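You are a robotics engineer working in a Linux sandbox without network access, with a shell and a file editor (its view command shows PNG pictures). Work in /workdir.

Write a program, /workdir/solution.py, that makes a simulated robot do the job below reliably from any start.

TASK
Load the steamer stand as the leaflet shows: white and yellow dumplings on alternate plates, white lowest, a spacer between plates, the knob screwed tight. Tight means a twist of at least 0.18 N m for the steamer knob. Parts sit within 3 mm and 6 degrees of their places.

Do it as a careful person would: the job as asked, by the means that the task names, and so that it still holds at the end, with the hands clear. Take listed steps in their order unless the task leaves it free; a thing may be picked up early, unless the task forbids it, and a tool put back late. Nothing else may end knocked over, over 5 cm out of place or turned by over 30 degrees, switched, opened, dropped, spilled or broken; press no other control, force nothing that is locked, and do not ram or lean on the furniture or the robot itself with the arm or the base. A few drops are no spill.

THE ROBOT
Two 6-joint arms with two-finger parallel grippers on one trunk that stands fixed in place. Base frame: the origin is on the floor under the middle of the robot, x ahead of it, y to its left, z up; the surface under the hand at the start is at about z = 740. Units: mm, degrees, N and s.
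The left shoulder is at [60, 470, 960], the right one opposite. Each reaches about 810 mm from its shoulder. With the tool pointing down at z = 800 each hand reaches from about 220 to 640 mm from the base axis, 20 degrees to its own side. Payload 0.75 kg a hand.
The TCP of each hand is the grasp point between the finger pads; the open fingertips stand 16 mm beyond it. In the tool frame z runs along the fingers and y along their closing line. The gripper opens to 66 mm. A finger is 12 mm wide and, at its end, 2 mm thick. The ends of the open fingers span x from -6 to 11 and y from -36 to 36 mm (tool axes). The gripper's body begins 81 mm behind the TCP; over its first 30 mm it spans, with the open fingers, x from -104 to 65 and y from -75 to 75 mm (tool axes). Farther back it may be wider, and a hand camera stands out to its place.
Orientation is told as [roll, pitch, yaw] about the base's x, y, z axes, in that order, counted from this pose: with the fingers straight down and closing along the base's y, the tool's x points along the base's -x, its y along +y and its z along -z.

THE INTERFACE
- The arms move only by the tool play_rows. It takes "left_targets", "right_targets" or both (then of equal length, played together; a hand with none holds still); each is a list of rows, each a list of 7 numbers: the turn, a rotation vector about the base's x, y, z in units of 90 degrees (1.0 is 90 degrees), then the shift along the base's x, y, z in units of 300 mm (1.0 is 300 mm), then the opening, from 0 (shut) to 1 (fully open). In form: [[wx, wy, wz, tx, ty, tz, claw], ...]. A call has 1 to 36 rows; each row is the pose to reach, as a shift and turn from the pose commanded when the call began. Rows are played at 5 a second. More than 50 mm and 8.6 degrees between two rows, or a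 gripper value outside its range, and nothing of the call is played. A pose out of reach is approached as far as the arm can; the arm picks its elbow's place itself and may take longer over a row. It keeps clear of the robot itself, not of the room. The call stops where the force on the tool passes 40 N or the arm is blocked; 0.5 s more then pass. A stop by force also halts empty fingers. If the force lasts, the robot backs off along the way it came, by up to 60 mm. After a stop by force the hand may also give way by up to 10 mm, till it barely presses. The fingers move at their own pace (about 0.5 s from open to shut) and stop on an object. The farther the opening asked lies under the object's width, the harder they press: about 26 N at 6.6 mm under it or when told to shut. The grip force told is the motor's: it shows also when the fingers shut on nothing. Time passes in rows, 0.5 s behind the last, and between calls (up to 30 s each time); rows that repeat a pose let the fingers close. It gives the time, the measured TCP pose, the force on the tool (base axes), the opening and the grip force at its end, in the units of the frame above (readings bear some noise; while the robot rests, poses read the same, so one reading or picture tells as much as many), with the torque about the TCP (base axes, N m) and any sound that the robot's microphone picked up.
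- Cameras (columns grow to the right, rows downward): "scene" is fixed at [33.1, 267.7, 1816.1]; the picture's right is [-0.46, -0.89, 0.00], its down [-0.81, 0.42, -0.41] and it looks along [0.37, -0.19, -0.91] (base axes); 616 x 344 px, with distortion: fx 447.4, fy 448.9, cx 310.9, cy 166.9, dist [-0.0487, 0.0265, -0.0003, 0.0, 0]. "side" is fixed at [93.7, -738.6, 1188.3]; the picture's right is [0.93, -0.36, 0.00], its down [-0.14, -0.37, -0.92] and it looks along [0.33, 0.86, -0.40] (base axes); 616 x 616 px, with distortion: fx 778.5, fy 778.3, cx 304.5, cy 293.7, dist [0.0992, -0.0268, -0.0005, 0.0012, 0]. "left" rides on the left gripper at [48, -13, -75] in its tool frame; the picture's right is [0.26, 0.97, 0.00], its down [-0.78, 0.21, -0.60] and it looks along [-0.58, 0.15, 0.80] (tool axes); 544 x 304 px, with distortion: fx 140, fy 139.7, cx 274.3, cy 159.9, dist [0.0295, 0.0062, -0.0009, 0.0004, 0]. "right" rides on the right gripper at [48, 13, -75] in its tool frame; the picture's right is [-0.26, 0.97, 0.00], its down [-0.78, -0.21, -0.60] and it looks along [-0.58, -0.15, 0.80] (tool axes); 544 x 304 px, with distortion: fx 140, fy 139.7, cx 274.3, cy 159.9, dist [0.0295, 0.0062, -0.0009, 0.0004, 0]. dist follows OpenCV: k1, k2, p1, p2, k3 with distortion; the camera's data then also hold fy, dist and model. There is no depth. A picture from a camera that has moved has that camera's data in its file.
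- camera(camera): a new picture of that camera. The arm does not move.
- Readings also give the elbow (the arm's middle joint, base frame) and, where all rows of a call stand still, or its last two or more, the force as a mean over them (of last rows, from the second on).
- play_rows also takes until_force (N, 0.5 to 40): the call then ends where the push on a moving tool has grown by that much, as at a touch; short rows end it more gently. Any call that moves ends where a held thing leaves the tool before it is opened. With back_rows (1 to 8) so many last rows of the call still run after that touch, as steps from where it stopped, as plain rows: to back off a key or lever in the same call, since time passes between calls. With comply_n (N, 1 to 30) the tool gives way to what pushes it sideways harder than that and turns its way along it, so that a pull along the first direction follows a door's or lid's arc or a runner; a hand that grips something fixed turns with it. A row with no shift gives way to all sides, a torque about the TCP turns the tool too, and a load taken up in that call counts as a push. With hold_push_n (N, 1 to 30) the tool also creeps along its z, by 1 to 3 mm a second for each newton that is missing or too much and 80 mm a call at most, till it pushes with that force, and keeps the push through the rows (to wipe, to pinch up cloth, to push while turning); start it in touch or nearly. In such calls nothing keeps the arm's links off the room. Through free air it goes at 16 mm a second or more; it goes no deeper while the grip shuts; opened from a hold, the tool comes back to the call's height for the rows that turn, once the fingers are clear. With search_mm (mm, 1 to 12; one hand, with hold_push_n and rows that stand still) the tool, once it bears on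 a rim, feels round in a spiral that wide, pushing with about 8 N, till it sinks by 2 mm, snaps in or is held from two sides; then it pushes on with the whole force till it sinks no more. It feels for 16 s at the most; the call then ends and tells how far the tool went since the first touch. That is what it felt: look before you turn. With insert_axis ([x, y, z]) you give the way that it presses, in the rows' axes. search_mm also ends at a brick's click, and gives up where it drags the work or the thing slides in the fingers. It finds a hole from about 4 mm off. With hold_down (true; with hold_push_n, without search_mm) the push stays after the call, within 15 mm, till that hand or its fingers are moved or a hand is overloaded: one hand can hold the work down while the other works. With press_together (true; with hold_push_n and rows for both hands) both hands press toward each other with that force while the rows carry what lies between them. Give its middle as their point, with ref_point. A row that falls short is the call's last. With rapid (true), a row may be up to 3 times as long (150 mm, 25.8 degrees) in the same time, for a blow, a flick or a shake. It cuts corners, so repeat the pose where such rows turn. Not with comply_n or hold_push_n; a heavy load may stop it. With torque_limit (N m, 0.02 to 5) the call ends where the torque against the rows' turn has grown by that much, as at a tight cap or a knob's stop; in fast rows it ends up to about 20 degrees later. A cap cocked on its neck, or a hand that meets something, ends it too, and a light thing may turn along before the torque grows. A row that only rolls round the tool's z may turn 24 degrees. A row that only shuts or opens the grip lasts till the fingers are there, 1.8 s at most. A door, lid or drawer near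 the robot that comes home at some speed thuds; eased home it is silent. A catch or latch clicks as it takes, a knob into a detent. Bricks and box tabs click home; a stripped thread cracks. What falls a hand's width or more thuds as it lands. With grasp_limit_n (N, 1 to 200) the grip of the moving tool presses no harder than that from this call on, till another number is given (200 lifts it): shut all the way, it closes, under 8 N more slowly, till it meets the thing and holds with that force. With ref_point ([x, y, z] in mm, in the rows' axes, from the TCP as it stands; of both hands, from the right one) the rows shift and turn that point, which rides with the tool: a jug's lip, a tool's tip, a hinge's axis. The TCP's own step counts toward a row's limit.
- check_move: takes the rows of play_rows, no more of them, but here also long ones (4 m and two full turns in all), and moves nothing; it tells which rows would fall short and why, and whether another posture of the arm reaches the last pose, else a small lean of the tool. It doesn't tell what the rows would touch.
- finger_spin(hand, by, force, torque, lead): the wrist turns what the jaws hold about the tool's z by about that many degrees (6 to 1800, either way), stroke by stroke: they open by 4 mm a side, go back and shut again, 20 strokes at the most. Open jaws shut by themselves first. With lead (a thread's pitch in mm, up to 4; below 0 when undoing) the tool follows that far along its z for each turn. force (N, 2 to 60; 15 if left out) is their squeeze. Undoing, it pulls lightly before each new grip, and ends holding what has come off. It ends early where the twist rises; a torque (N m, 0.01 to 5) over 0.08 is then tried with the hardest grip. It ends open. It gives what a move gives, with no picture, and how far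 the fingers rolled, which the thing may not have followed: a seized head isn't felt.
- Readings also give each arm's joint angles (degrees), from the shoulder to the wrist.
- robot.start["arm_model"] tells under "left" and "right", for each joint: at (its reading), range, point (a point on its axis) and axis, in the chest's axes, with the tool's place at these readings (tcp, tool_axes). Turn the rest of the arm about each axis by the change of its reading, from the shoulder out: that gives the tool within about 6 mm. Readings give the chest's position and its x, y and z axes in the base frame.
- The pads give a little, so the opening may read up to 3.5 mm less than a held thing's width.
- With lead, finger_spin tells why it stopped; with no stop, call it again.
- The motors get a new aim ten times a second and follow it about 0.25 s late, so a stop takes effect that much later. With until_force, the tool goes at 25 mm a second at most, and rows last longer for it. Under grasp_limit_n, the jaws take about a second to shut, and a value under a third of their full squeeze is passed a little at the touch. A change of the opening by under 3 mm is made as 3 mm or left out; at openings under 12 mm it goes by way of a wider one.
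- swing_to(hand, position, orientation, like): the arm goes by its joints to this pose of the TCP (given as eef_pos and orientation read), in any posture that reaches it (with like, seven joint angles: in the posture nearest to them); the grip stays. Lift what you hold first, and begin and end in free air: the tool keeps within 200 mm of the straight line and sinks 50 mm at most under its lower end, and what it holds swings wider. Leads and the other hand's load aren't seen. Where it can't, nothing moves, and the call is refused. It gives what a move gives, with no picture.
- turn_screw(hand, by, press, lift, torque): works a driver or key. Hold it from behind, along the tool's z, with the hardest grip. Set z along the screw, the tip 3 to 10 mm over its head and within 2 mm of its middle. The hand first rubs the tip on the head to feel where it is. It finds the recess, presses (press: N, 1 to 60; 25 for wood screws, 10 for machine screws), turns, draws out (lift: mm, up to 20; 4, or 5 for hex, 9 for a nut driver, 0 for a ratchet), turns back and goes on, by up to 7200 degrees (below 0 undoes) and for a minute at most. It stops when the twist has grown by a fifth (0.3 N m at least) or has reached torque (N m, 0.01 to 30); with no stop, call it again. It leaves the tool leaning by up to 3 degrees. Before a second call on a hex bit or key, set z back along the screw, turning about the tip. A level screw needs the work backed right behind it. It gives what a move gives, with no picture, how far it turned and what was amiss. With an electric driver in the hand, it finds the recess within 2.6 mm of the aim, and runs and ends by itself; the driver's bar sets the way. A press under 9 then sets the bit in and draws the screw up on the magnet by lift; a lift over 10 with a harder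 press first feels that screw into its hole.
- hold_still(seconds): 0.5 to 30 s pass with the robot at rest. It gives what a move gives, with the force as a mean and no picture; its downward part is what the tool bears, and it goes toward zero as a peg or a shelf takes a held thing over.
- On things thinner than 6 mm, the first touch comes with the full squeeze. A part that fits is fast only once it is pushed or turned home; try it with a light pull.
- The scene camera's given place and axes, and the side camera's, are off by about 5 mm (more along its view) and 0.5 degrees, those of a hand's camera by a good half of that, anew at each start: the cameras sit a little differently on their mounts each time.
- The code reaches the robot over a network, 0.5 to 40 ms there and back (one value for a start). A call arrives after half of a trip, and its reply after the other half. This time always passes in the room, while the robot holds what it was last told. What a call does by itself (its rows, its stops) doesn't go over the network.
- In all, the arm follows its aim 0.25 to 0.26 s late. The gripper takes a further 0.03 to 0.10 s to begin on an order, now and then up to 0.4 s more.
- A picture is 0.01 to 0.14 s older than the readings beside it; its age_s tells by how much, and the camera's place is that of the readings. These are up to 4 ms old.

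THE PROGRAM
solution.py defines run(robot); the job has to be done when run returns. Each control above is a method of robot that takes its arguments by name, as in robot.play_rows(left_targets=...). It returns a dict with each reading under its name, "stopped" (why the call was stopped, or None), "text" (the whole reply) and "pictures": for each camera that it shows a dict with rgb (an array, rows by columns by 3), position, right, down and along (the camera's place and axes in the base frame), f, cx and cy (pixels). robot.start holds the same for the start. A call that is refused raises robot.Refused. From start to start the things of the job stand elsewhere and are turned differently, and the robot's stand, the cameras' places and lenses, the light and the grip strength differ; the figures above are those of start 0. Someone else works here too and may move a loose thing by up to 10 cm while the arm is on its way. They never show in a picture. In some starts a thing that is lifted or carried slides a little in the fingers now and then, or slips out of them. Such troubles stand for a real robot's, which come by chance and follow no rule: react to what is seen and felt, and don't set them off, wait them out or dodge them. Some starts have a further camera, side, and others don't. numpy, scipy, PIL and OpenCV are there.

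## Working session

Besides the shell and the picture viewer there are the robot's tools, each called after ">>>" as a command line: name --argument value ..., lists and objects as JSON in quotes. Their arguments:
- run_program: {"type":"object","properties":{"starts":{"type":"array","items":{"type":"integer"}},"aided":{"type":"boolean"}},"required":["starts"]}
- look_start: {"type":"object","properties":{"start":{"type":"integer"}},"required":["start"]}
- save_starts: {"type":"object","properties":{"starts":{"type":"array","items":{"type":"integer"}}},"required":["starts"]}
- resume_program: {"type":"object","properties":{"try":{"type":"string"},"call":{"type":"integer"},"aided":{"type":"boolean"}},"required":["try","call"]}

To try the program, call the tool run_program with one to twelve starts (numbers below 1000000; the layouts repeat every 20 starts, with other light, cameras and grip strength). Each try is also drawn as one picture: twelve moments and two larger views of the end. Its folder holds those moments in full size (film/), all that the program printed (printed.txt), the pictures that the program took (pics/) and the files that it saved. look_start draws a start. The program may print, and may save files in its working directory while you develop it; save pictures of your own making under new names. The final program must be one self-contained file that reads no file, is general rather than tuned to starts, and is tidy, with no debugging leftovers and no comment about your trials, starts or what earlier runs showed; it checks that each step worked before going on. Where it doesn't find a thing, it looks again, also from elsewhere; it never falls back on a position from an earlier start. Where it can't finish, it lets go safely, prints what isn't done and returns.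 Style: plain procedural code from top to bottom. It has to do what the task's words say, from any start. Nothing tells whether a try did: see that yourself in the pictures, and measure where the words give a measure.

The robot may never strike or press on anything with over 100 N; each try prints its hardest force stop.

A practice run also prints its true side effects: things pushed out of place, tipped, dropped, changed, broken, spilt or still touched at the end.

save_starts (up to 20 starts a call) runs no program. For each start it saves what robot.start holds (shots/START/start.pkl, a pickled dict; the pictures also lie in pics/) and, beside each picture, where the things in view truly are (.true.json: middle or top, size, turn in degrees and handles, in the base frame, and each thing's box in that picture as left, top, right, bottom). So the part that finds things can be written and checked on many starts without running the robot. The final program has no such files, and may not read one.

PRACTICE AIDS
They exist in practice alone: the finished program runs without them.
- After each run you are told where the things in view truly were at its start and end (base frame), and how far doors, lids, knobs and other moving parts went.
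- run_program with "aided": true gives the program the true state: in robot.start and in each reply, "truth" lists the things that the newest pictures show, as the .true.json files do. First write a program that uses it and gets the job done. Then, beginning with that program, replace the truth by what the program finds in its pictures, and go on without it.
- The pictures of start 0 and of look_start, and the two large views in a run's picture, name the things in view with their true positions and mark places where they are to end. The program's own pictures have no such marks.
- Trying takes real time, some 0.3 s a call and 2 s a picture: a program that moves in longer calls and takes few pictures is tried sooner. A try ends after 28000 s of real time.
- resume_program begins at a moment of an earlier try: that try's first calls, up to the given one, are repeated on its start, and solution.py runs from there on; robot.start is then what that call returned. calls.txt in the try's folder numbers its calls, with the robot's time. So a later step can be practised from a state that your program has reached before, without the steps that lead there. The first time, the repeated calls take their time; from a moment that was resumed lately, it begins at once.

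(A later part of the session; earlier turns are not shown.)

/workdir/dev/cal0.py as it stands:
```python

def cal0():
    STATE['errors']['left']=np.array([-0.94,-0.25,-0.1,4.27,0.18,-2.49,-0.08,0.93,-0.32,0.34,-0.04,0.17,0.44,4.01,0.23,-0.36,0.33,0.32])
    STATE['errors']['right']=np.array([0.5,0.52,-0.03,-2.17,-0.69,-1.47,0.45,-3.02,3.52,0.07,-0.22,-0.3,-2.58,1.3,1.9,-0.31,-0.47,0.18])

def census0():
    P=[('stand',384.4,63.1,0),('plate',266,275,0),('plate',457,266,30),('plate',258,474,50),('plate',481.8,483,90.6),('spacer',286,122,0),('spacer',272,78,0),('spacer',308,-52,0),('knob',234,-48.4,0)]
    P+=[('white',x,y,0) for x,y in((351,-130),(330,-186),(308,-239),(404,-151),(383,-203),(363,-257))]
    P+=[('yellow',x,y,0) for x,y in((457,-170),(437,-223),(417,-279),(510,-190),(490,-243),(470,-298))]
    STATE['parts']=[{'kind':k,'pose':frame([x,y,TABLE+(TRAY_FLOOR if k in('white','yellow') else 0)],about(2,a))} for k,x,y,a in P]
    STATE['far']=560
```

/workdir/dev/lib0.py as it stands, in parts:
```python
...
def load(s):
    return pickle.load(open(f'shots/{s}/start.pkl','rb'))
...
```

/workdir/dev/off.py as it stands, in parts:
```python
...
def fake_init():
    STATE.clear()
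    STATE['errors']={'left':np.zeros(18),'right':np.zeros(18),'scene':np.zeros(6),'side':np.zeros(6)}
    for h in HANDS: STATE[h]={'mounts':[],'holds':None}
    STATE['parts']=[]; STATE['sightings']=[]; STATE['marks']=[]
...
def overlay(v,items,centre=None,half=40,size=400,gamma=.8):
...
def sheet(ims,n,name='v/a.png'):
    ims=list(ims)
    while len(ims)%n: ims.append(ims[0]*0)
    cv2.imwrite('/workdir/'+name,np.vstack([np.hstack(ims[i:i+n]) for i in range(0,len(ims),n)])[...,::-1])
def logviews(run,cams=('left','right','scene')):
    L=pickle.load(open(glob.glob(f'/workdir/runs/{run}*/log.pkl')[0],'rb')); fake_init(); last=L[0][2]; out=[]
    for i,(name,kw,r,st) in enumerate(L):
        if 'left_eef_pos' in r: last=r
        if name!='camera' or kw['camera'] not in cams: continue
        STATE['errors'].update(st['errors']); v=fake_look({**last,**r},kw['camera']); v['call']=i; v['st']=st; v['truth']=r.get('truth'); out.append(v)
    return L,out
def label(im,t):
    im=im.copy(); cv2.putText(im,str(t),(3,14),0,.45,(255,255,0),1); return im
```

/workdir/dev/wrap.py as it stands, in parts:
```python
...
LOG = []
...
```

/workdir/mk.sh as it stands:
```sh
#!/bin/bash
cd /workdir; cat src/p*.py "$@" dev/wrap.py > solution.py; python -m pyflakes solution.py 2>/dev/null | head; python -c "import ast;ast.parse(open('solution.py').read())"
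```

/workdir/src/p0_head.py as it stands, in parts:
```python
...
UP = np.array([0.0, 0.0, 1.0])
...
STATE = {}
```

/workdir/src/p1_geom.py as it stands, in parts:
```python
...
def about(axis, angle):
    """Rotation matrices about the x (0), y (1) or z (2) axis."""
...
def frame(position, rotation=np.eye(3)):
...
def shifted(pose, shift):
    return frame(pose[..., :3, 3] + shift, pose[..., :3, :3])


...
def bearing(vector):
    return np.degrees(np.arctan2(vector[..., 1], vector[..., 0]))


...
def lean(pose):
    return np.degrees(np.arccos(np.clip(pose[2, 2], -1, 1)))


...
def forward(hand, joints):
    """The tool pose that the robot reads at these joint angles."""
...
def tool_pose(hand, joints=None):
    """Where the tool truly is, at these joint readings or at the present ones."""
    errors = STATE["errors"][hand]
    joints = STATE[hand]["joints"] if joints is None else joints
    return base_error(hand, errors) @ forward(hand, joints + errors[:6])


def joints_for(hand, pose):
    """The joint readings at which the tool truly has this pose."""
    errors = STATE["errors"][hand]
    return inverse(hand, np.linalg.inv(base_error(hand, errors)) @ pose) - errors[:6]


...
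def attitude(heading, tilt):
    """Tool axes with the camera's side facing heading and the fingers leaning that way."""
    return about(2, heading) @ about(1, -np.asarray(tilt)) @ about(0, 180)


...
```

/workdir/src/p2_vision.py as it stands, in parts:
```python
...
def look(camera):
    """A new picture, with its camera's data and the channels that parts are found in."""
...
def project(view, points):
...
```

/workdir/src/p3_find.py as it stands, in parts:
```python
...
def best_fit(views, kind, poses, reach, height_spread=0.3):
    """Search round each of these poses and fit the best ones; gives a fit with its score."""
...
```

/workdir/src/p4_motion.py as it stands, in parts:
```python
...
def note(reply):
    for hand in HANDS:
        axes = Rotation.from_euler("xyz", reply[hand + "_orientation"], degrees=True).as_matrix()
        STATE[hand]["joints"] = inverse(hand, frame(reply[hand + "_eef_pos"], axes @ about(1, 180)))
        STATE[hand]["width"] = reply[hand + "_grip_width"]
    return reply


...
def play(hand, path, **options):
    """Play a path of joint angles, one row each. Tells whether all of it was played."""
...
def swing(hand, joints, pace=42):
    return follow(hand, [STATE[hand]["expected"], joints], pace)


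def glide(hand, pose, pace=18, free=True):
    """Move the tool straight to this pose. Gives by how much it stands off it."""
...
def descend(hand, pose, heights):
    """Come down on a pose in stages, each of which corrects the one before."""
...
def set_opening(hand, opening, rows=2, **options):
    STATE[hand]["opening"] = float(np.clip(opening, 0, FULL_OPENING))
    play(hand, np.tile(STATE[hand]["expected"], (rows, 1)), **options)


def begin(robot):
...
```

```bash
cd /workdir; grep -A16 '== plate' runs/010_start0/printed.txt | grep -E '==|locate|gauge'; cat > dev/c6.py <<'EOF'
from off import *
L,V=logviews('010',('left','right','side'))
ims=[]
for v in V:
    if v['call']<169: continue
    c=project(v,np.array([385,63,915.])) if v['camera']=='side' else np.array([274,155.])
    ims.append(label(overlay(v,[],c,50,380,.6),v['call']))
sheet(ims[:12],4)
for i in (190,191,192,193,194,195,196): print(i,L[i][0],{k:v for k,v in L[i][2].items() if k.startswith('left') or k=='clock'})
EOF
python dev/c6.py
```

```text
== plate call 1 left 0.77 head -150 tilt 47 head -120 tilt 47
  locate plate [265.83 274.57 739.97] [-0.17 -0.43 -0.03] yaw 0.0 score 0.92 share 0.97
  gauge [-0.03 -0.43 -0.63] [ 3.73 -0.27 -3.26] share 0.90 69 width 17.0
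  gauge [ 0.02 -0.01 -0.03] [-0.15 -0.16  0.  ] share 0.94 69 width 17.0
  locate stand [384.4   62.67 739.99] [ 0.   -0.43 -0.01] yaw -0.0 score 0.30 share 0.86
== plate call 51 left 0.76 head -70 tilt 47 head -130 tilt 47
  locate plate [456.79 265.66 740.06] [-0.21 -0.34  0.06] yaw 30.0 score 0.93 share 0.98
  gauge [ 0.09 -0.45 -0.06] [ 0.68  0.16 -0.02] share 0.91 69 width 18.1
  gauge [-0.06  0.08  0.04] [ 0.15  0.48 -0.03] share 0.93 69 width 18.1
  locate plate [391.87  64.48 749.57] [ 7.08  1.92 -0.  ] yaw 30.2 score 0.05 share 0.17
== plate call 99 left 0.43 head 170 tilt 30 head 30 tilt 30
  locate plate [257.95 474.05 740.01] [-0.05  0.05  0.01] yaw 49.9 score 0.86 share 0.91
  gauge [-0.77 -0.19 -1.27] [ 3.95 -0.44 -5.15] share 0.92 59 width 17.0
  gauge [ 0.15 -0.14 -0.24] [-0.73  0.05 -0.25] share 0.88 59 width 17.0
  locate plate [388.87  63.52 791.44] [ 3.92  0.96 -0.01] yaw -19.1 score 0.03 share 0.08
  locate plate [385.13  62.4  834.38] [-0.45  0.98 -0.19] yaw -89.9 score 0.94 share 1.00
== plate call 147 left 0.37 head 120 tilt 20 head -1 tilt 20
  locate plate [481.8  483.08 739.92] [ 0.    0.08 -0.08] yaw 90.6 score 0.76 share 0.81
  gauge [-0.27 -0.31  0.  ] [ 2.13  0.16 -4.61] share 0.83 78 width 17.0
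  gauge [ 0.34 -0.24 -0.81] [-1.01 -0.66 -0.14] share 0.91 77 width 17.0
  locate plate [385.29  63.47 834.19] [ 0.05  1.02 -0.01] yaw -90.5 score 0.40 share 0.90
  locate plate [384.89  62.88 875.96] [-1.43  1.09 -0.21] yaw -29.6 score 0.93 share 0.95
190 camera {}
191 camera {}
192 finger_spin {'clock': 280.8, 'left_eef_pos': [387.9, 60.1, 947.9], 'left_orientation': [-5.1, 0.7, 141.5], 'left_contact_force': [-5.2, 7.5, 0.5], 'left_ft_torque': [-0.38, -0.24, 0.03], 'left_grip_width': 26.2, 'left_grasp_force': 15.3, 'left_joint angles': [53.3, 36.7, 0.0, 56.7, -5.2, 87.2, -164.9], 'left_elbow': [196.0, 287.8, 1165.1]}
193 camera {}
194 camera {}
195 finger_spin {'clock': 326.0, 'left_eef_pos': [386.7, 61.5, 988.1], 'left_orientation': [-5.8, -0.6, 132.7], 'left_contact_force': [-6.4, 9.7, -7.3], 'left_ft_torque': [-0.32, -0.14, 0.03], 'left_grip_width': 65.9, 'left_grasp_force': 0.1, 'left_joint angles': [53.6, 36.9, 0.0, 48.8, -5.8, 95.5, -174.3], 'left_elbow': [194.8, 286.9, 1163.8]}
196 camera {}
```

View /workdir/v/a.png

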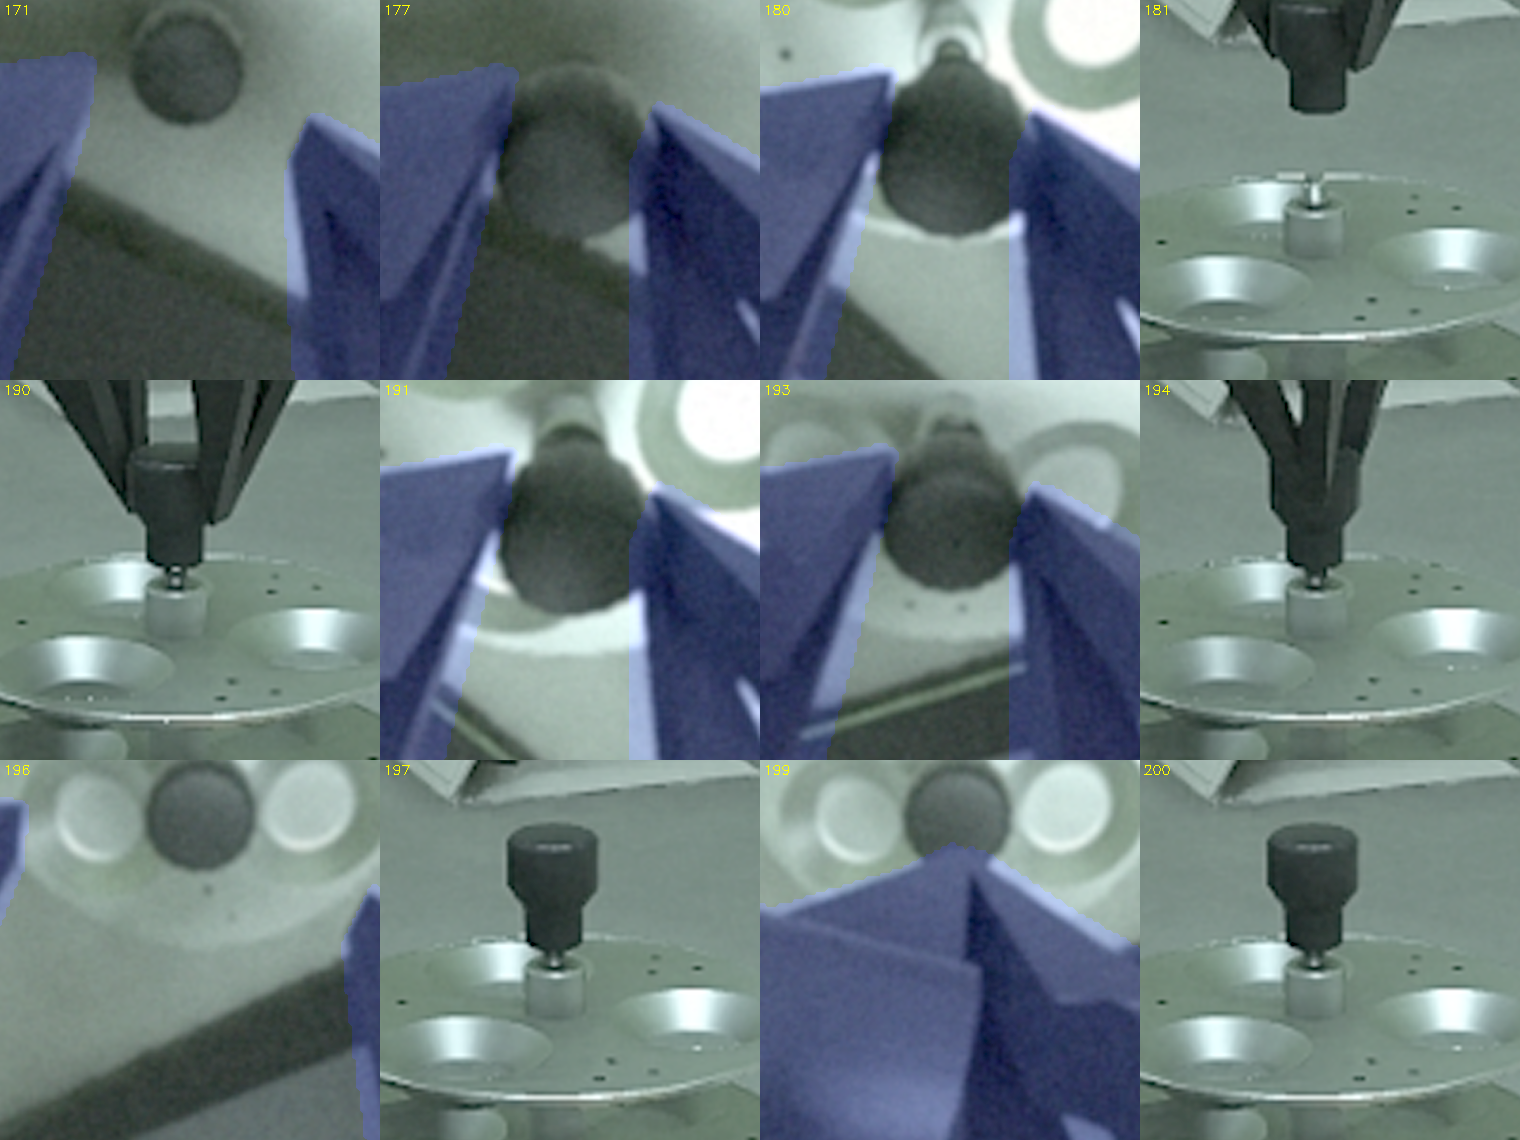

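```bash
cd /workdir; sed -n 36,72p runs/010_start0/printed.txt; sed -n 183,193p runs/010_start0/calls.txt; cat > dev/e8.py <<'EOF'

def run(robot):
    begin(robot); cal0(); h='left'; arm=STATE[h]; arm['opening']=0
    T=tool_pose(h); arm['slack']=np.sign(joints_for(h,T)-joints_for(h,shifted(T,10*UP)))*[0,1,1,0,1,0]
    e=np.eye(6)[5]
    def show(t): r=LOG[-1][2]; print(t,tool_pose(h)[:3,3],'roll %.1f'%arm['joints'][5],arm['width'],r[h+'_contact_force'],r[h+'_ft_torque'],r['text'][r['text'].index('chest axes')+64:].replace('\n',' ')[:150])
    show('start')
    for stroke in range(7):
        set_opening(h,37,2)
        n=int((160-arm['expected'][5])//23)
        q=arm['expected']+e*23*np.arange(1,n+1)[:,None]
        for i in range(0,n,7): play(h,q[i:i+7])
        show('back'); robot.camera(camera='side')
        set_opening(h,0,2,grasp_limit_n=200); show('shut')
        ok=True
        for i in range(4):
            ok=play(h,arm['expected']-e*8*np.arange(1,11)[:,None],torque_limit=.25); show('turn')
            if not ok: break
        if not ok: break
    robot.camera(camera='side')
    for i in range(12):
        ok=play(h,arm['expected']-e*1.5*np.arange(1,3)[:,None]); show('more')
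    set_opening(h,37,2); robot.camera(camera='side'); glide(h,shifted(tool_pose(h),40*UP)); look(h)
EOF
./mk.sh dev/cal0.py dev/e8.py
```

```text
  seat [-0.36 -0.8   0.66]
  seat [-0.19 -0.78  4.58] [384.62  61.72 776.9 ] [-15.9, 12.8, 10.9]
  locate spacer [381.65  60.55 776.91] [-2.97 -1.17  0.  ] yaw -10.0 score 0.08 share 0.50
== plate call 51 left 0.76 head -70 tilt 47 head -130 tilt 47
  locate plate [456.79 265.66 740.06] [-0.21 -0.34  0.06] yaw 30.0 score 0.93 share 0.98
  down [-0.18 -0.92  0.1 ]
  width 18.1 26.1
  y -0.17344935005633033
  lift [-0.77 -0.01 -1.13] [10.9, -3.5, -10.6]
  gauge [ 0.09 -0.45 -0.06] [ 0.68  0.16 -0.02] share 0.91 69 width 18.1
  gauge [-0.06  0.08  0.04] [ 0.15  0.48 -0.03] share 0.93 69 width 18.1
  locate plate [391.87  64.48 749.57] [ 7.08  1.92 -0.  ] yaw 30.2 score 0.05 share 0.17
  over [0.15 0.71 0.23]
  in [ 0.52 -0.68 -0.48]
  in [-0.51 -0.7   0.18]
  along [-0.58 -0.65  0.07]
  along [-0.95 -0.57 -0.39]
  along [-0.73 -0.68 -0.26]
  seat [-0.54 -0.75  2.03]
  seat [-0.37 -0.93  6.05] [384.3   61.27 791.43] [-2.0, 2.3, 9.8]
  locate plate [384.95  62.56 791.45] [0.65 1.29 0.02] yaw -19.1 score 0.90 share 0.78
  free [385.    62.61 791.6 ] 0.2096404215765696
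== spacer call 74 left 0.82 head -90 tilt 47 head -120 tilt 47
  locate spacer [272.27  77.31 739.99] [ 0.27 -0.69 -0.01] yaw -0.0 score 0.71 share 0.83
  down [ 0.17 -0.21 -0.05]
  width 17.8 26.0
  y -1.0167823652442962
  lift [-0.73 -0.99 -2.35] [5.3, -5.3, -9.9]
  gauge [ 0.54 -0.16  1.02] [0.08 1.14 0.08] share 0.95 55 width 17.8
  gauge [-0.26  0.19  0.51] [ 0.04 -0.2   0.04] share 0.80 56 width 17.8
  locate plate [384.46  62.82 791.46] [-0.48  0.26  0.01] yaw -19.8 score 0.35 share 0.96
  over [0.43 0.12 1.12]
  in [ 0.   -1.07  2.97]
  in [-0.38  0.02  0.85]
  along [-0.44  0.06 -2.1 ]
  along [-0.52  0.07  1.03]
  seat [-0.41 -0.14  0.31]
183 243.5 s play_rows
184 244.6 s play_rows
185 245.8 s play_rows
186 246.9 s play_rows
187 248.0 s play_rows
188 249.1 s play_rows
189 250.2 s play_rows
190 250.2 s camera
191 250.2 s camera
192 280.8 s finger_spin
193 280.8 s camera
```

>>> resume_program --try "010_start0" --call 186 --aided true

```text
start 0: the program ran to its end; ended at 373 s after 80 calls; force stops 0; side effects: none; picture: runs/011_start0/film.png
truly, at the start (base frame, mm): steamer stand middle [384.0, 64.0, 826.0], turned -95.0 degrees; steamer plate middle [266.0, 275.0, 754.0], turned -90.0 degrees; white dumpling middle [351.0, -130.0, 759.0], turned 5.0 degrees; white dumpling middle [330.0, -186.0, 759.0], turned 31.0 degrees; white dumpling middle [308.0, -239.0, 759.0], turned -72.0 degrees; brass spacer middle [286.0, 122.0, 750.0], turned -115.0 degrees; steamer plate middle [457.0, 266.0, 754.0], turned -60.0 degrees; yellow dumpling middle [457.0, -170.0, 759.0], turned -18.0 degrees; yellow dumpling middle [437.0, -223.0, 759.0], turned -177.0 degrees; yellow dumpling middle [417.0, -279.0, 759.0], turned 103.0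 degrees; brass spacer middle [272.0, 78.0, 750.0], turned -75.0 degrees; steamer plate middle [258.0, 474.0, 754.0], turned -40.0 degrees; white dumpling middle [404.0, -151.0, 759.0], turned -142.0 degrees; white dumpling middle [383.0, -203.0, 759.0], turned -8.0 degrees; white dumpling middle [363.0, -257.0, 759.0], turned 32.0 degrees; brass spacer middle [308.0, -52.0, 750.0], turned -90.0 degrees
truly, at the end (base frame, mm): steamer stand middle [386.0, 66.0, 826.0], turned -157.0 degrees; steamer plate middle [386.0, 66.0, 763.0], turned -122.0 degrees; white dumpling middle [351.0, -130.0, 759.0], turned 5.0 degrees; white dumpling middle [330.0, -186.0, 759.0], turned 31.0 degrees; white dumpling middle [308.0, -239.0, 759.0], turned -72.0 degrees; steamer plate middle [386.0, 66.0, 805.0], turned -172.0 degrees; yellow dumpling middle [457.0, -170.0, 759.0], turned -18.0 degrees; yellow dumpling middle [437.0, -223.0, 759.0], turned -177.0 degrees; yellow dumpling middle [417.0, -279.0, 759.0], turned 103.0 degrees; steamer plate middle [386.0, 66.0, 847.0], turned 117.0 degrees; white dumpling middle [404.0, -151.0, 759.0], turned -142.0 degrees; white dumpling middle [383.0, -203.0, 759.0], turned -8.0 degrees; white dumpling middle [363.0, -257.0, 759.0], turned 32.0 degrees; steamer plate middle [386.0, 66.0, 889.0], turned 177.0 degrees; yellow dumpling middle [513.0, -190.0, 759.0], turned 53.0 degrees; yellow dumpling middle [491.0, -245.0, 759.0], turned -62.0 degrees
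.0]]
turn [381.93  63.66 930.28] roll 72.7 25.6 [-2.7, 0.9, -0.2] [-0.05, -0.13, 0.06]  1.0]]
turn [383.78  65.5  930.19] roll -7.2 25.6 [-0.7, 0.7, -0.2] [0.36, 0.09, 0.07]  1.0]]
turn [386.9   66.35 929.79] roll -87.3 25.6 [-5.5, 9.0, -1.2] [-0.19, -0.47, 0.02]  1.0]]
turn [385.64  64.91 929.33] roll -167.2 25.6 [-0.3, 1.2, 0.1] [-0.21, -0.29, 0.01]  1.0]]
back [386.26  64.24 932.64] roll 153.7 36.5 [6.0, -8.4, 2.8] [0.24, 0.19, 0.01] 
shut [384.55  62.76 932.55] roll 154.5 26.0 [6.1, -9.5, 3.7] [0.37, 0.05, 0.04] 
turn [379.43  61.68 932.93] roll 74.8 26.0 [-2.3, -2.3, 5.4] [0.28, 0.0, 0.1]  1.0]]
turn [380.7   63.1  932.53] roll -5.3 26.0 [0.2, -2.8, 3.1] [0.36, 0.03, 0.08]  1.0]]
turn [386.32  65.45 931.76] roll -85.1 26.0 [-2.0, 6.4, -0.4] [-0.02, -0.29, 0.06]  1.0]]
turn [384.17  61.48 931.55] roll -165.0 26.0 [6.9, -10.0, 3.9] [0.32, -0.08, 0.08]  1.0]]
back [384.04  64.18 929.  ] roll 155.8 37.2 [9.0, -12.3, 2.7] [0.19, 0.28, 0.02] 
shut [382.61  64.28 928.39] roll 156.5 25.2 [6.9, -13.1, 4.0] [0.43, -0.08, -0.02]  1.0]]
turn [382.1   64.56 928.9 ] roll 76.7 25.2 [-10.9, 15.4, -4.3] [-0.33, -0.4, 0.02]  1.0]]
turn [382.4   65.24 928.51] roll -3.4 25.2 [-12.5, 16.4, -4.6] [-0.29, -0.25, 0.01]  1.0]]
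turn [383.88  65.68 927.49] roll -83.1 25.2 [0.5, -2.0, -0.2] [0.42, 0.05, 0.05]  1.0]]
turn [386.19  66.4  927.14] roll -162.9 25.2 [-0.9, 3.4, -0.3] [-0.15, -0.31, 0.07]  1.0]]
more [385.99  66.79 927.04] roll -166.1 25.2 [-3.1, 5.7, -3.6] [0.02, -0.26, 0.0]  1.0]]
more [385.89  66.6  926.93] roll -168.7 25.2 [-2.9, 6.4, -0.2] [-0.22, -0.3, 0.08]  1.0]]
more [386.19  66.88 926.95] roll -172.0 25.2 [-8.3, 11.3, -5.3] [-0.27, -0.46, 0.02]  1.0]]
more [386.01  65.99 926.87] roll -174.3 25.2 [-7.0, 13.0, -3.2] [-0.35, -0.28, 0.14]  1.0]]
more [386.42  65.6  926.66] roll -174.2 25.2 [12.8, -15.1, 6.5] [0.17, 0.5, 0.24] 
more [385.29  64.49 926.84] roll -174.1 25.2 [15.6, -16.3, 5.7] [0.16, 0.61, 0.23] 
more [384.48  63.74 927.27] roll -174.3 25.2 [15.4, -16.9, 5.3] [0.04, 0.56, 0.22]  1.0]]
more [382.53  62.83 927.62] roll -174.2 25.2 [13.9, -13.9, 4.8] [-0.06, 0.47, 0.22]  1.0]]
more [381.41  61.8  928.03] roll -174.3 25.2 [14.0, -14.5, 4.9] [-0.15, 0.32, 0.25]  1.0]]
more [379.58  61.08 928.61] roll -174.2 25.2 [16.5, -17.5, 5.2] [0.0, 0.32, 0.23]  1.0]]
more [377.24  60.18 929.06] roll -174.2 25.2 [15.4, -16.3, 7.0] [0.07, 0.46, 0.2]  1.0]]
more [376.12  59.64 929.49] roll -174.2 25.2 [16.0, -16.4, 7.7] [-0.02, 0.25, 0.23]  1.0]]
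calls 81 pics 10 cpu 1
```

```bash
cd /workdir; head -30 runs/011_start0/printed.txt; cat > dev/c6.py <<'EOF'
from off import *
import sys
L,V=logviews(sys.argv[1],('side',))
ims=[]
for v in V:
    c=project(v,np.array([385,63,905.]))
    ims.append(label(overlay(v,[],c,30,240,.6),v['call']))
sheet(ims[:12],6)
EOF
python dev/c6.py 011
```

```text
start [383.78  62.34 941.78] roll -85.4 26.5 [2.0, -4.4, 5.7] [0.3, 0.3, 0.02]  1.0]]
back [384.88  63.27 936.3 ] roll 143.8 37.4 [-8.8, 13.3, -3.3] [-0.26, -0.14, -0.04] 
shut [384.77  63.47 936.28] roll 144.3 26.7 [-2.5, 3.0, -0.4] [0.22, 0.1, 0.01] 
turn [384.59  63.06 936.13] roll 64.8 26.7 [-7.3, 8.5, 0.3] [-0.34, -0.32, 0.04] 0.0001, 1.0]]
turn [383.77  62.75 935.93] roll -15.5 26.7 [-2.9, 1.7, 0.2] [-0.28, -0.37, 0.04] 
turn [383.24  62.68 935.76] roll -95.0 26.7 [-5.2, 6.4, 0.2] [-0.36, -0.26, 0.01] 
turn [383.44  63.57 935.55] roll -174.3 26.7 [4.1, -6.6, 6.9] [-0.1, 0.32, 0.09] 0.0001, 1.0]]
back [384.16  63.75 935.3 ] roll 145.6 36.5 [-1.3, 2.1, 1.5] [0.07, -0.06, 0.01] 
shut [383.97  63.32 934.05] roll 145.9 25.8 [-2.3, 1.9, -0.1] [-0.1, -0.18, -0.06] 
turn [383.14  63.82 934.12] roll 66.8 25.8 [-6.1, 7.9, -0.8] [-0.19, -0.15, 0.01] 
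turn [383.9   65.24 933.5 ] roll -13.4 25.8 [-12.8, 15.5, -1.1] [-0.3, -0.6, 0.02] 
turn [384.92  64.46 933.29] roll -93.3 25.6 [-3.3, 1.7, -0.4] [-0.34, -0.36, 0.01]  1.0]]
turn [384.42  64.45 932.8 ] roll -173.2 25.6 [-3.0, 5.2, 0.6] [-0.17, -0.54, -0.03]  1.0]]
back [384.47  63.04 932.89] roll 148.0 36.8 [-0.4, 0.5, 0.3] [-0.11, 0.06, 0.02] 
shut [384.16  63.23 932.91] roll 148.4 25.8 [-6.7, 8.0, -0.1] [-0.25, -0.38, -0.02] 
turn [382.73  64.19 932.94] roll 68.5 25.8 [-14.1, 17.4, -1.8] [-0.3, -0.49, -0.01] 
turn [384.    66.1  932.63] roll -11.1 25.8 [-0.2, 0.6, 0.4] [0.4, 0.06, 0.06] 
turn [386.12  65.36 932.14] roll -91.2 25.6 [1.7, -2.0, 0.2] [0.2, -0.1, 0.04]  1.0]]
turn [385.35  64.14 931.42] roll -171.3 25.6 [3.8, -5.2, 2.2] [-0.05, -0.42, -0.01]  1.0]]
back [384.14  64.1  930.91] roll 149.7 36.8 [0.8, -1.4, 0.1] [0.06, -0.07, -0.02] 
shut [383.74  64.09 930.81] roll 150.4 25.4 [-3.0, 3.5, -0.3] [-0.32, -0.16, -0.08]  1.0]]
turn [382.82  64.28 930.82] roll 70.6 25.4 [-4.6, 4.7, -0.1] [0.04, -0.15, 0.02] 
turn [384.1   65.99 930.72] roll -9.1 25.4 [-8.7, 9.5, 1.0] [0.12, -0.11, 0.03]  1.0]]
turn [386.    64.97 930.5 ] roll -88.9 25.4 [2.8, -2.5, 0.0] [0.09, -0.1, 0.07]  1.0]]
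turn [385.54  64.53 929.5 ] roll -169.1 25.4 [8.7, -11.4, 6.2] [-0.05, -0.04, 0.02] 0.0001, 1.0]]
back [385.26  63.9  930.39] roll 152.1 37.6 [3.7, -4.3, 0.9] [0.03, 0.0, -0.04] 
shut [384.14  63.41 930.19] roll 152.5 25.6 [-3.1, 3.1, 0.5] [-0.31, -0.21, -0.07]  1.0]]
turn [381.93  63.66 930.28] roll 72.7 25.6 [-2.7, 0.9, -0.2] [-0.05, -0.13, 0.06]  1.0]]
turn [383.78  65.5  930.19] roll -7.2 25.6 [-0.7, 0.7, -0.2] [0.36, 0.09, 0.07]  1.0]]
turn [386.9   66.35 929.79] roll -87.3 25.6 [-5.5, 9.0, -1.2] [-0.19, -0.47, 0.02]  1.0]]
```

View /workdir/v/a.png

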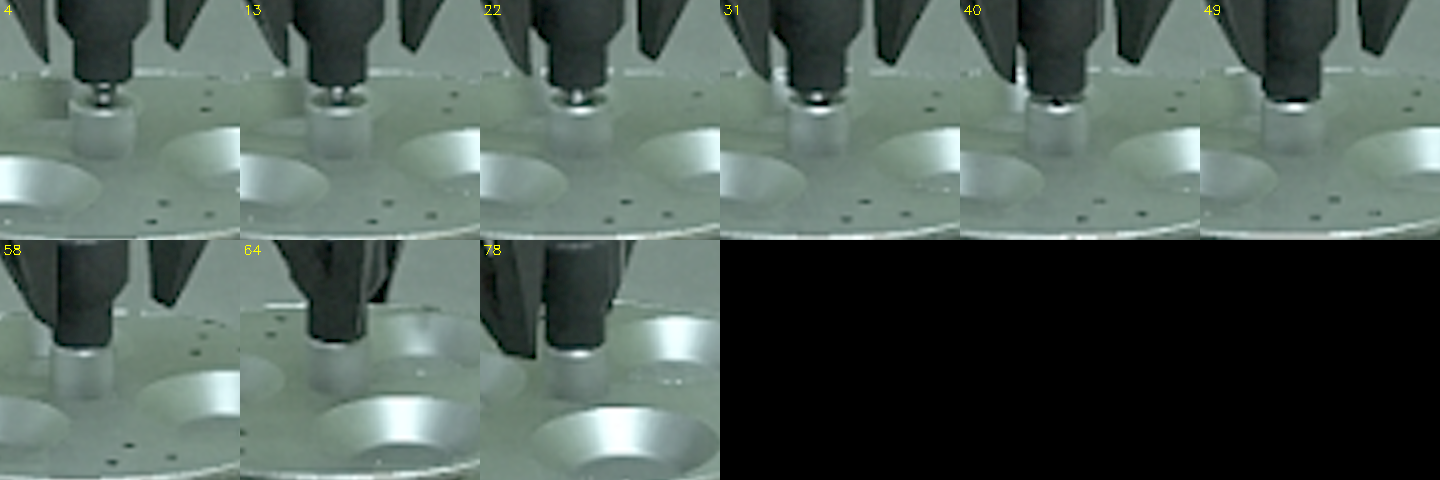

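```bash
cd /workdir; cat > dev/c7.py <<'EOF'
from off import *
L=pickle.load(open('runs/011_start0/log.pkl','rb')); fake_init(); o=[]
for n,kw,r,st in L:
    if n=='play_rows': note(r); o.append((round(STATE['left']['joints'][5]),round(float(forward('left',STATE['left']['joints'])[:3,2]@r['left_ft_torque']),2)))
print(o)
EOF
python dev/c7.py; cat > dev/e8.py <<'EOF'

def run(robot):
    begin(robot); cal0(); h='left'; arm=STATE[h]; arm['opening']=0
    T=tool_pose(h); arm['slack']=np.sign(joints_for(h,T)-joints_for(h,shifted(T,10*UP)))*[0,1,1,0,1,0]
    e=np.eye(6)[5]; plate={'kind':'plate','pose':frame([384.7,63.2,875.5],about(2,-30))}
    def show(t): r=LOG[-1][2]; print(t,tool_pose(h)[:3,3],'roll %.1f'%arm['joints'][5],arm['width'],r[h+'_contact_force'],'tq %.2f'%(forward(h,arm['joints'])[:3,2]@r[h+'_ft_torque']),'lean %.1f'%lean(tool_pose(h)))
    def see():
        v=look(h); f=best_fit([v],'plate',[plate['pose']@frame([0,0,0],about(2,a)) for a in range(0,120,3)],3); plate['pose']=f['pose']; print('plate',f['pose'][:3,3],'%.1f %.2f'%(bearing(f['pose'][:3,0]),f['score']))
    def regrip(z):
        set_opening(h,40,2)
        G=frame(np.r_[plate['pose'][:2,3],z],attitude(0,0)); q=joints_for(h,G); q[5]=150; G=tool_pose(h,q)
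        swing(h,joints_for(h,shifted(G,12*UP))); descend(h,G,(5,0)); show('back'); robot.camera(camera='side')
        set_opening(h,0,2,grasp_limit_n=200)
    for stroke in range(4):
        regrip(942-stroke)
        ok=play(h,arm['expected']-e*20*np.arange(1,9)[:,None],torque_limit=.15); show('turn')
        ok=play(h,arm['expected']-e*20*np.arange(1,8)[:,None],torque_limit=.15); show('turn'); see()
    for stroke in range(2):
        regrip(938-stroke)
        for i in range(6):
            ok=play(h,arm['expected']-e*5*np.minimum(np.arange(1,13),10)[:,None],torque_limit=.25,hold_push_n=15); show('press'); see()
            if not ok: break
        if not ok: break
    for i in range(10):
        ok=play(h,arm['expected']-e*1*np.arange(1,3)[:,None],hold_push_n=15); show('more')
    see()
    set_opening(h,37,2); robot.camera(camera='side'); glide(h,shifted(tool_pose(h),40*UP)); see()
EOF
./mk.sh dev/cal0.py dev/e8.py
```

```text
[(-85, -0.04), (75, -0.01), (144, 0.02), (144, 0.01), (65, -0.08), (-15, -0.08), (-95, -0.05), (-174, -0.08), (-174, -0.17), (-15, 0.08), (146, -0.01), (146, 0.04), (67, -0.03), (-13, -0.08), (-93, -0.05), (-173, -0.02), (-174, -0.03), (-13, 0.02), (148, -0.02), (148, -0.02), (68, -0.04), (-11, -0.03), (-91, -0.03), (-171, -0.02), (-172, -0.04), (-11, -0.01), (150, 0.02), (150, 0.05), (71, -0.03), (-9, -0.03), (-89, -0.07), (-169, -0.03), (-170, -0.01), (-9, -0.01), (152, 0.04), (153, 0.04), (73, -0.07), (-7, -0.04), (-87, -0.07), (-167, -0.04), (-167, -0.03), (-7, -0.03), (154, 0.02), (154, -0.01), (75, -0.09), (-5, -0.06), (-85, -0.08), (-165, -0.06), (-165, 0.02), (-5, 0.0), (156, 0.01), (157, 0.04), (77, -0.06), (-3, -0.04), (-83, -0.02), (-163, -0.1), (-166, -0.02), (-169, -0.11), (-172, -0.07), (-174, -0.18), (-174, -0.19), (-174, -0.17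), (-174, -0.18), (-174, -0.19), (-174, -0.24), (-174, -0.2), (-174, -0.15), (-174, -0.21), (-174, -0.18), (-151, 0.04)]
```

>>> resume_program --try "010_start0" --call 186 --aided true

```text
start 0: the program ran to its end; ended at 398 s after 99 calls; force stops 0; side effects: ds plate3 is still touched; picture: runs/012_start0/film.png
truly, at the start (base frame, mm): steamer stand middle [384.0, 64.0, 826.0], turned -95.0 degrees; steamer plate middle [266.0, 275.0, 754.0], turned -90.0 degrees; white dumpling middle [351.0, -130.0, 759.0], turned 5.0 degrees; white dumpling middle [330.0, -186.0, 759.0], turned 31.0 degrees; white dumpling middle [308.0, -239.0, 759.0], turned -72.0 degrees; brass spacer middle [286.0, 122.0, 750.0], turned -115.0 degrees; steamer plate middle [457.0, 266.0, 754.0], turned -60.0 degrees; yellow dumpling middle [457.0, -170.0, 759.0], turned -18.0 degrees; yellow dumpling middle [437.0, -223.0, 759.0], turned -177.0 degrees; yellow dumpling middle [417.0, -279.0, 759.0], turned 103.0 degrees; brass spacer middle [272.0, 78.0, 750.0], turned -75.0 degrees; steamer plate middle [258.0, 474.0, 754.0], turned -40.0 degrees; white dumpling middle [404.0, -151.0, 759.0], turned -142.0 degrees; white dumpling middle [383.0, -203.0, 759.0], turned -8.0 degrees; white dumpling middle [363.0, -257.0, 759.0], turned 32.0 degrees; brass spacer middle [308.0, -52.0, 750.0], turned -90.0 degrees
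truly, at the end (base frame, mm): steamer stand middle [386.0, 62.0, 826.0], turned -96.0 degrees; steamer plate middle [387.0, 62.0, 763.0], turned -60.0 degrees; white dumpling middle [351.0, -130.0, 759.0], turned 5.0 degrees; white dumpling middle [330.0, -186.0, 759.0], turned 31.0 degrees; white dumpling middle [308.0, -239.0, 759.0], turned -72.0 degrees; steamer plate middle [387.0, 63.0, 805.0], turned -110.0 degrees; yellow dumpling middle [457.0, -170.0, 759.0], turned -18.0 degrees; yellow dumpling middle [437.0, -223.0, 759.0], turned -177.0 degrees; yellow dumpling middle [417.0, -279.0, 759.0], turned 103.0 degrees; steamer plate middle [387.0, 62.0, 847.0], turned 180.0 degrees; white dumpling middle [404.0, -151.0, 759.0], turned -142.0 degrees; white dumpling middle [383.0, -203.0, 759.0], turned -8.0 degrees; white dumpling middle [363.0, -257.0, 759.0], turned 32.0 degrees; steamer plate middle [387.0, 62.0, 889.0], turned -120.0 degrees; yellow dumpling middle [513.0, -190.0, 759.0], turned 53.0 degrees; yellow dumpling middle [491.0, -245.0, 759.0], turned -62.0 degrees
0.0
press [384.06  60.17 938.07] roll 100.3 26.5 [-5.1, 3.3, 16.0] tq -0.07 lean 179.1
plate [386.    62.07 875.67] -149.5 0.71
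press [385.32  58.53 938.15] roll 50.5 26.5 [-5.9, 4.5, 19.5] tq -0.13 lean 178.4
plate [386.93  59.36 875.87] -149.1 0.59
press [386.63  58.96 937.5 ] roll 0.5 26.5 [-4.9, 4.2, 15.2] tq -0.07 lean 178.1
plate [387.73  58.42 876.42] -29.6 0.71
press [387.61  60.57 936.21] roll -49.4 26.5 [-5.2, 5.7, 16.4] tq -0.04 lean 178.1
plate [387.12  59.36 876.52] 90.5 0.65
press [388.65  59.89 934.8 ] roll -99.3 26.5 [-3.4, 3.0, 19.2] tq -0.10 lean 177.7
plate [387.38  60.05 876.19] 90.2 0.77
press [388.47  59.46 933.78] roll -149.5 26.5 [-1.4, -1.1, 23.1] tq -0.11 lean 177.7
plate [387.3   60.46 875.61] -149.5 0.73
back [386.84  60.02 937.93] roll 150.0 39.5 [12.8, -16.9, -0.7] tq 0.05 lean 179.8
press [383.96  58.37 937.56] roll 100.4 26.5 [-2.2, -1.8, 17.4] tq -0.08 lean 177.3
plate [386.78  60.95 875.83] -149.5 0.69
press [385.36  56.15 937.46] roll 50.6 26.7 [3.0, -7.9, 21.3] tq -0.06 lean 176.2
plate [388.72  57.01 875.88] -149.7 0.60
press [388.03  55.97 936.26] roll 0.4 26.5 [3.6, -6.3, 23.9] tq -0.09 lean 175.6
plate [389.52  54.26 876.35] -29.7 0.59
press [390.02  58.44 934.83] roll -49.4 26.5 [-4.2, 4.0, 18.6] tq -0.14 lean 175.8
plate [389.23  55.79 877.24] -29.0 0.62
press [391.5   59.29 934.09] roll -99.2 26.5 [3.2, -2.8, 21.5] tq -0.09 lean 175.8
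plate [388.19  58.78 876.83] -29.9 0.78
press [390.91  58.29 932.6 ] roll -149.5 26.2 [4.1, -6.3, 23.0] tq -0.06 lean 175.8
plate [387.58  60.39 875.93] -29.5 0.70
more [390.71  58.19 932.62] roll -151.3 26.2 [-4.0, 3.0, 16.0] tq -0.05 lean 175.8
more [390.61  58.38 932.52] roll -153.2 26.2 [-6.1, 7.6, 14.4] tq -0.08 lean 175.8
more [390.62  57.99 932.42] roll -155.3 26.2 [-9.1, 11.1, 16.0] tq -0.13 lean 175.7
more [390.73  57.8  932.43] roll -157.2 26.2 [-3.8, 4.3, 21.4] tq -0.10 lean 175.6
more [390.53  57.7  932.43] roll -159.1 26.2 [-1.5, 0.4, 21.6] tq -0.08 lean 175.6
more [390.54  57.59 932.35] roll -161.4 26.2 [0.6, -2.9, 21.3] tq -0.10 lean 175.5
more [390.34  57.49 932.35] roll -163.1 26.2 [0.5, -1.8, 19.4] tq -0.08 lean 175.6
more [390.24  57.39 932.37] roll -165.2 26.2 [-1.6, -0.3, 17.9] tq -0.16 lean 175.5
more [390.14  57.38 932.27] roll -167.0 26.2 [-4.0, 5.3, 18.5] tq -0.11 lean 175.6
more [390.05  57.28 932.19] roll -169.3 26.2 [-3.1, 3.0, 18.9] tq -0.13 lean 175.6
plate [387.53  60.7  875.85] -29.5 0.74
plate [386.42  61.79 875.65] -29.5 0.64
calls 100 pics 25 cpu 4
```

```bash
cd /workdir; head -30 runs/012_start0/printed.txt
```

```text
back [384.27  62.72 941.88] roll 150.1 40.3 [1.0, -0.5, 4.1] tq -0.04 lean 179.8
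turn [384.67  63.01 940.37] roll -9.2 26.5 [5.0, -5.3, 6.5] tq -0.06 lean 179.9
turn [384.67  62.9  940.08] roll -149.3 26.5 [3.5, -3.9, 3.8] tq -0.04 lean 179.9
plate [385.13  63.18 875.31] -30.2 0.72
back [384.17  62.62 940.67] roll 150.0 40.5 [2.3, -2.5, 5.3] tq 0.01 lean 179.9
turn [384.87  63.02 940.24] roll -9.3 26.5 [-0.3, 3.9, 3.2] tq -0.03 lean 179.8
turn [385.07  63.02 939.84] roll -149.3 26.5 [1.0, -1.3, 4.7] tq -0.03 lean 179.8
plate [385.09  63.05 875.31] -30.3 0.72
back [385.3   62.61 940.92] roll 149.8 40.3 [2.2, -2.4, 4.7] tq 0.02 lean 179.7
turn [384.78  62.79 940.22] roll -9.5 26.5 [-1.1, 2.0, 5.4] tq -0.03 lean 179.9
turn [384.98  62.61 939.48] roll -149.4 26.5 [7.3, -8.8, 12.2] tq -0.02 lean 179.9
plate [385.23  63.06 875.26] 89.6 0.73
back [386.72  62.52 939.89] roll 149.9 40.3 [-10.8, 14.7, -1.7] tq 0.01 lean 179.7
turn [385.52  60.82 939.72] roll -9.0 26.5 [0.4, -0.9, 3.8] tq -0.03 lean 179.8
turn [386.23  60.82 939.12] roll -149.5 26.5 [6.4, -8.8, 8.6] tq -0.04 lean 179.7
plate [385.88  61.66 875.25] -150.8 0.70
back [385.91  60.92 939.1 ] roll 150.3 40.3 [1.3, -3.2, 5.2] tq 0.00 lean 180.0
press [384.06  60.17 938.07] roll 100.3 26.5 [-5.1, 3.3, 16.0] tq -0.07 lean 179.1
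plate [386.    62.07 875.67] -149.5 0.71
press [385.32  58.53 938.15] roll 50.5 26.5 [-5.9, 4.5, 19.5] tq -0.13 lean 178.4
plate [386.93  59.36 875.87] -149.1 0.59
press [386.63  58.96 937.5 ] roll 0.5 26.5 [-4.9, 4.2, 15.2] tq -0.07 lean 178.1
plate [387.73  58.42 876.42] -29.6 0.71
press [387.61  60.57 936.21] roll -49.4 26.5 [-5.2, 5.7, 16.4] tq -0.04 lean 178.1
plate [387.12  59.36 876.52] 90.5 0.65
press [388.65  59.89 934.8 ] roll -99.3 26.5 [-3.4, 3.0, 19.2] tq -0.10 lean 177.7
plate [387.38  60.05 876.19] 90.2 0.77
press [388.47  59.46 933.78] roll -149.5 26.5 [-1.4, -1.1, 23.1] tq -0.11 lean 177.7
plate [387.3   60.46 875.61] -149.5 0.73
back [386.84  60.02 937.93] roll 150.0 39.5 [12.8, -16.9, -0.7] tq 0.05 lean 179.8
```

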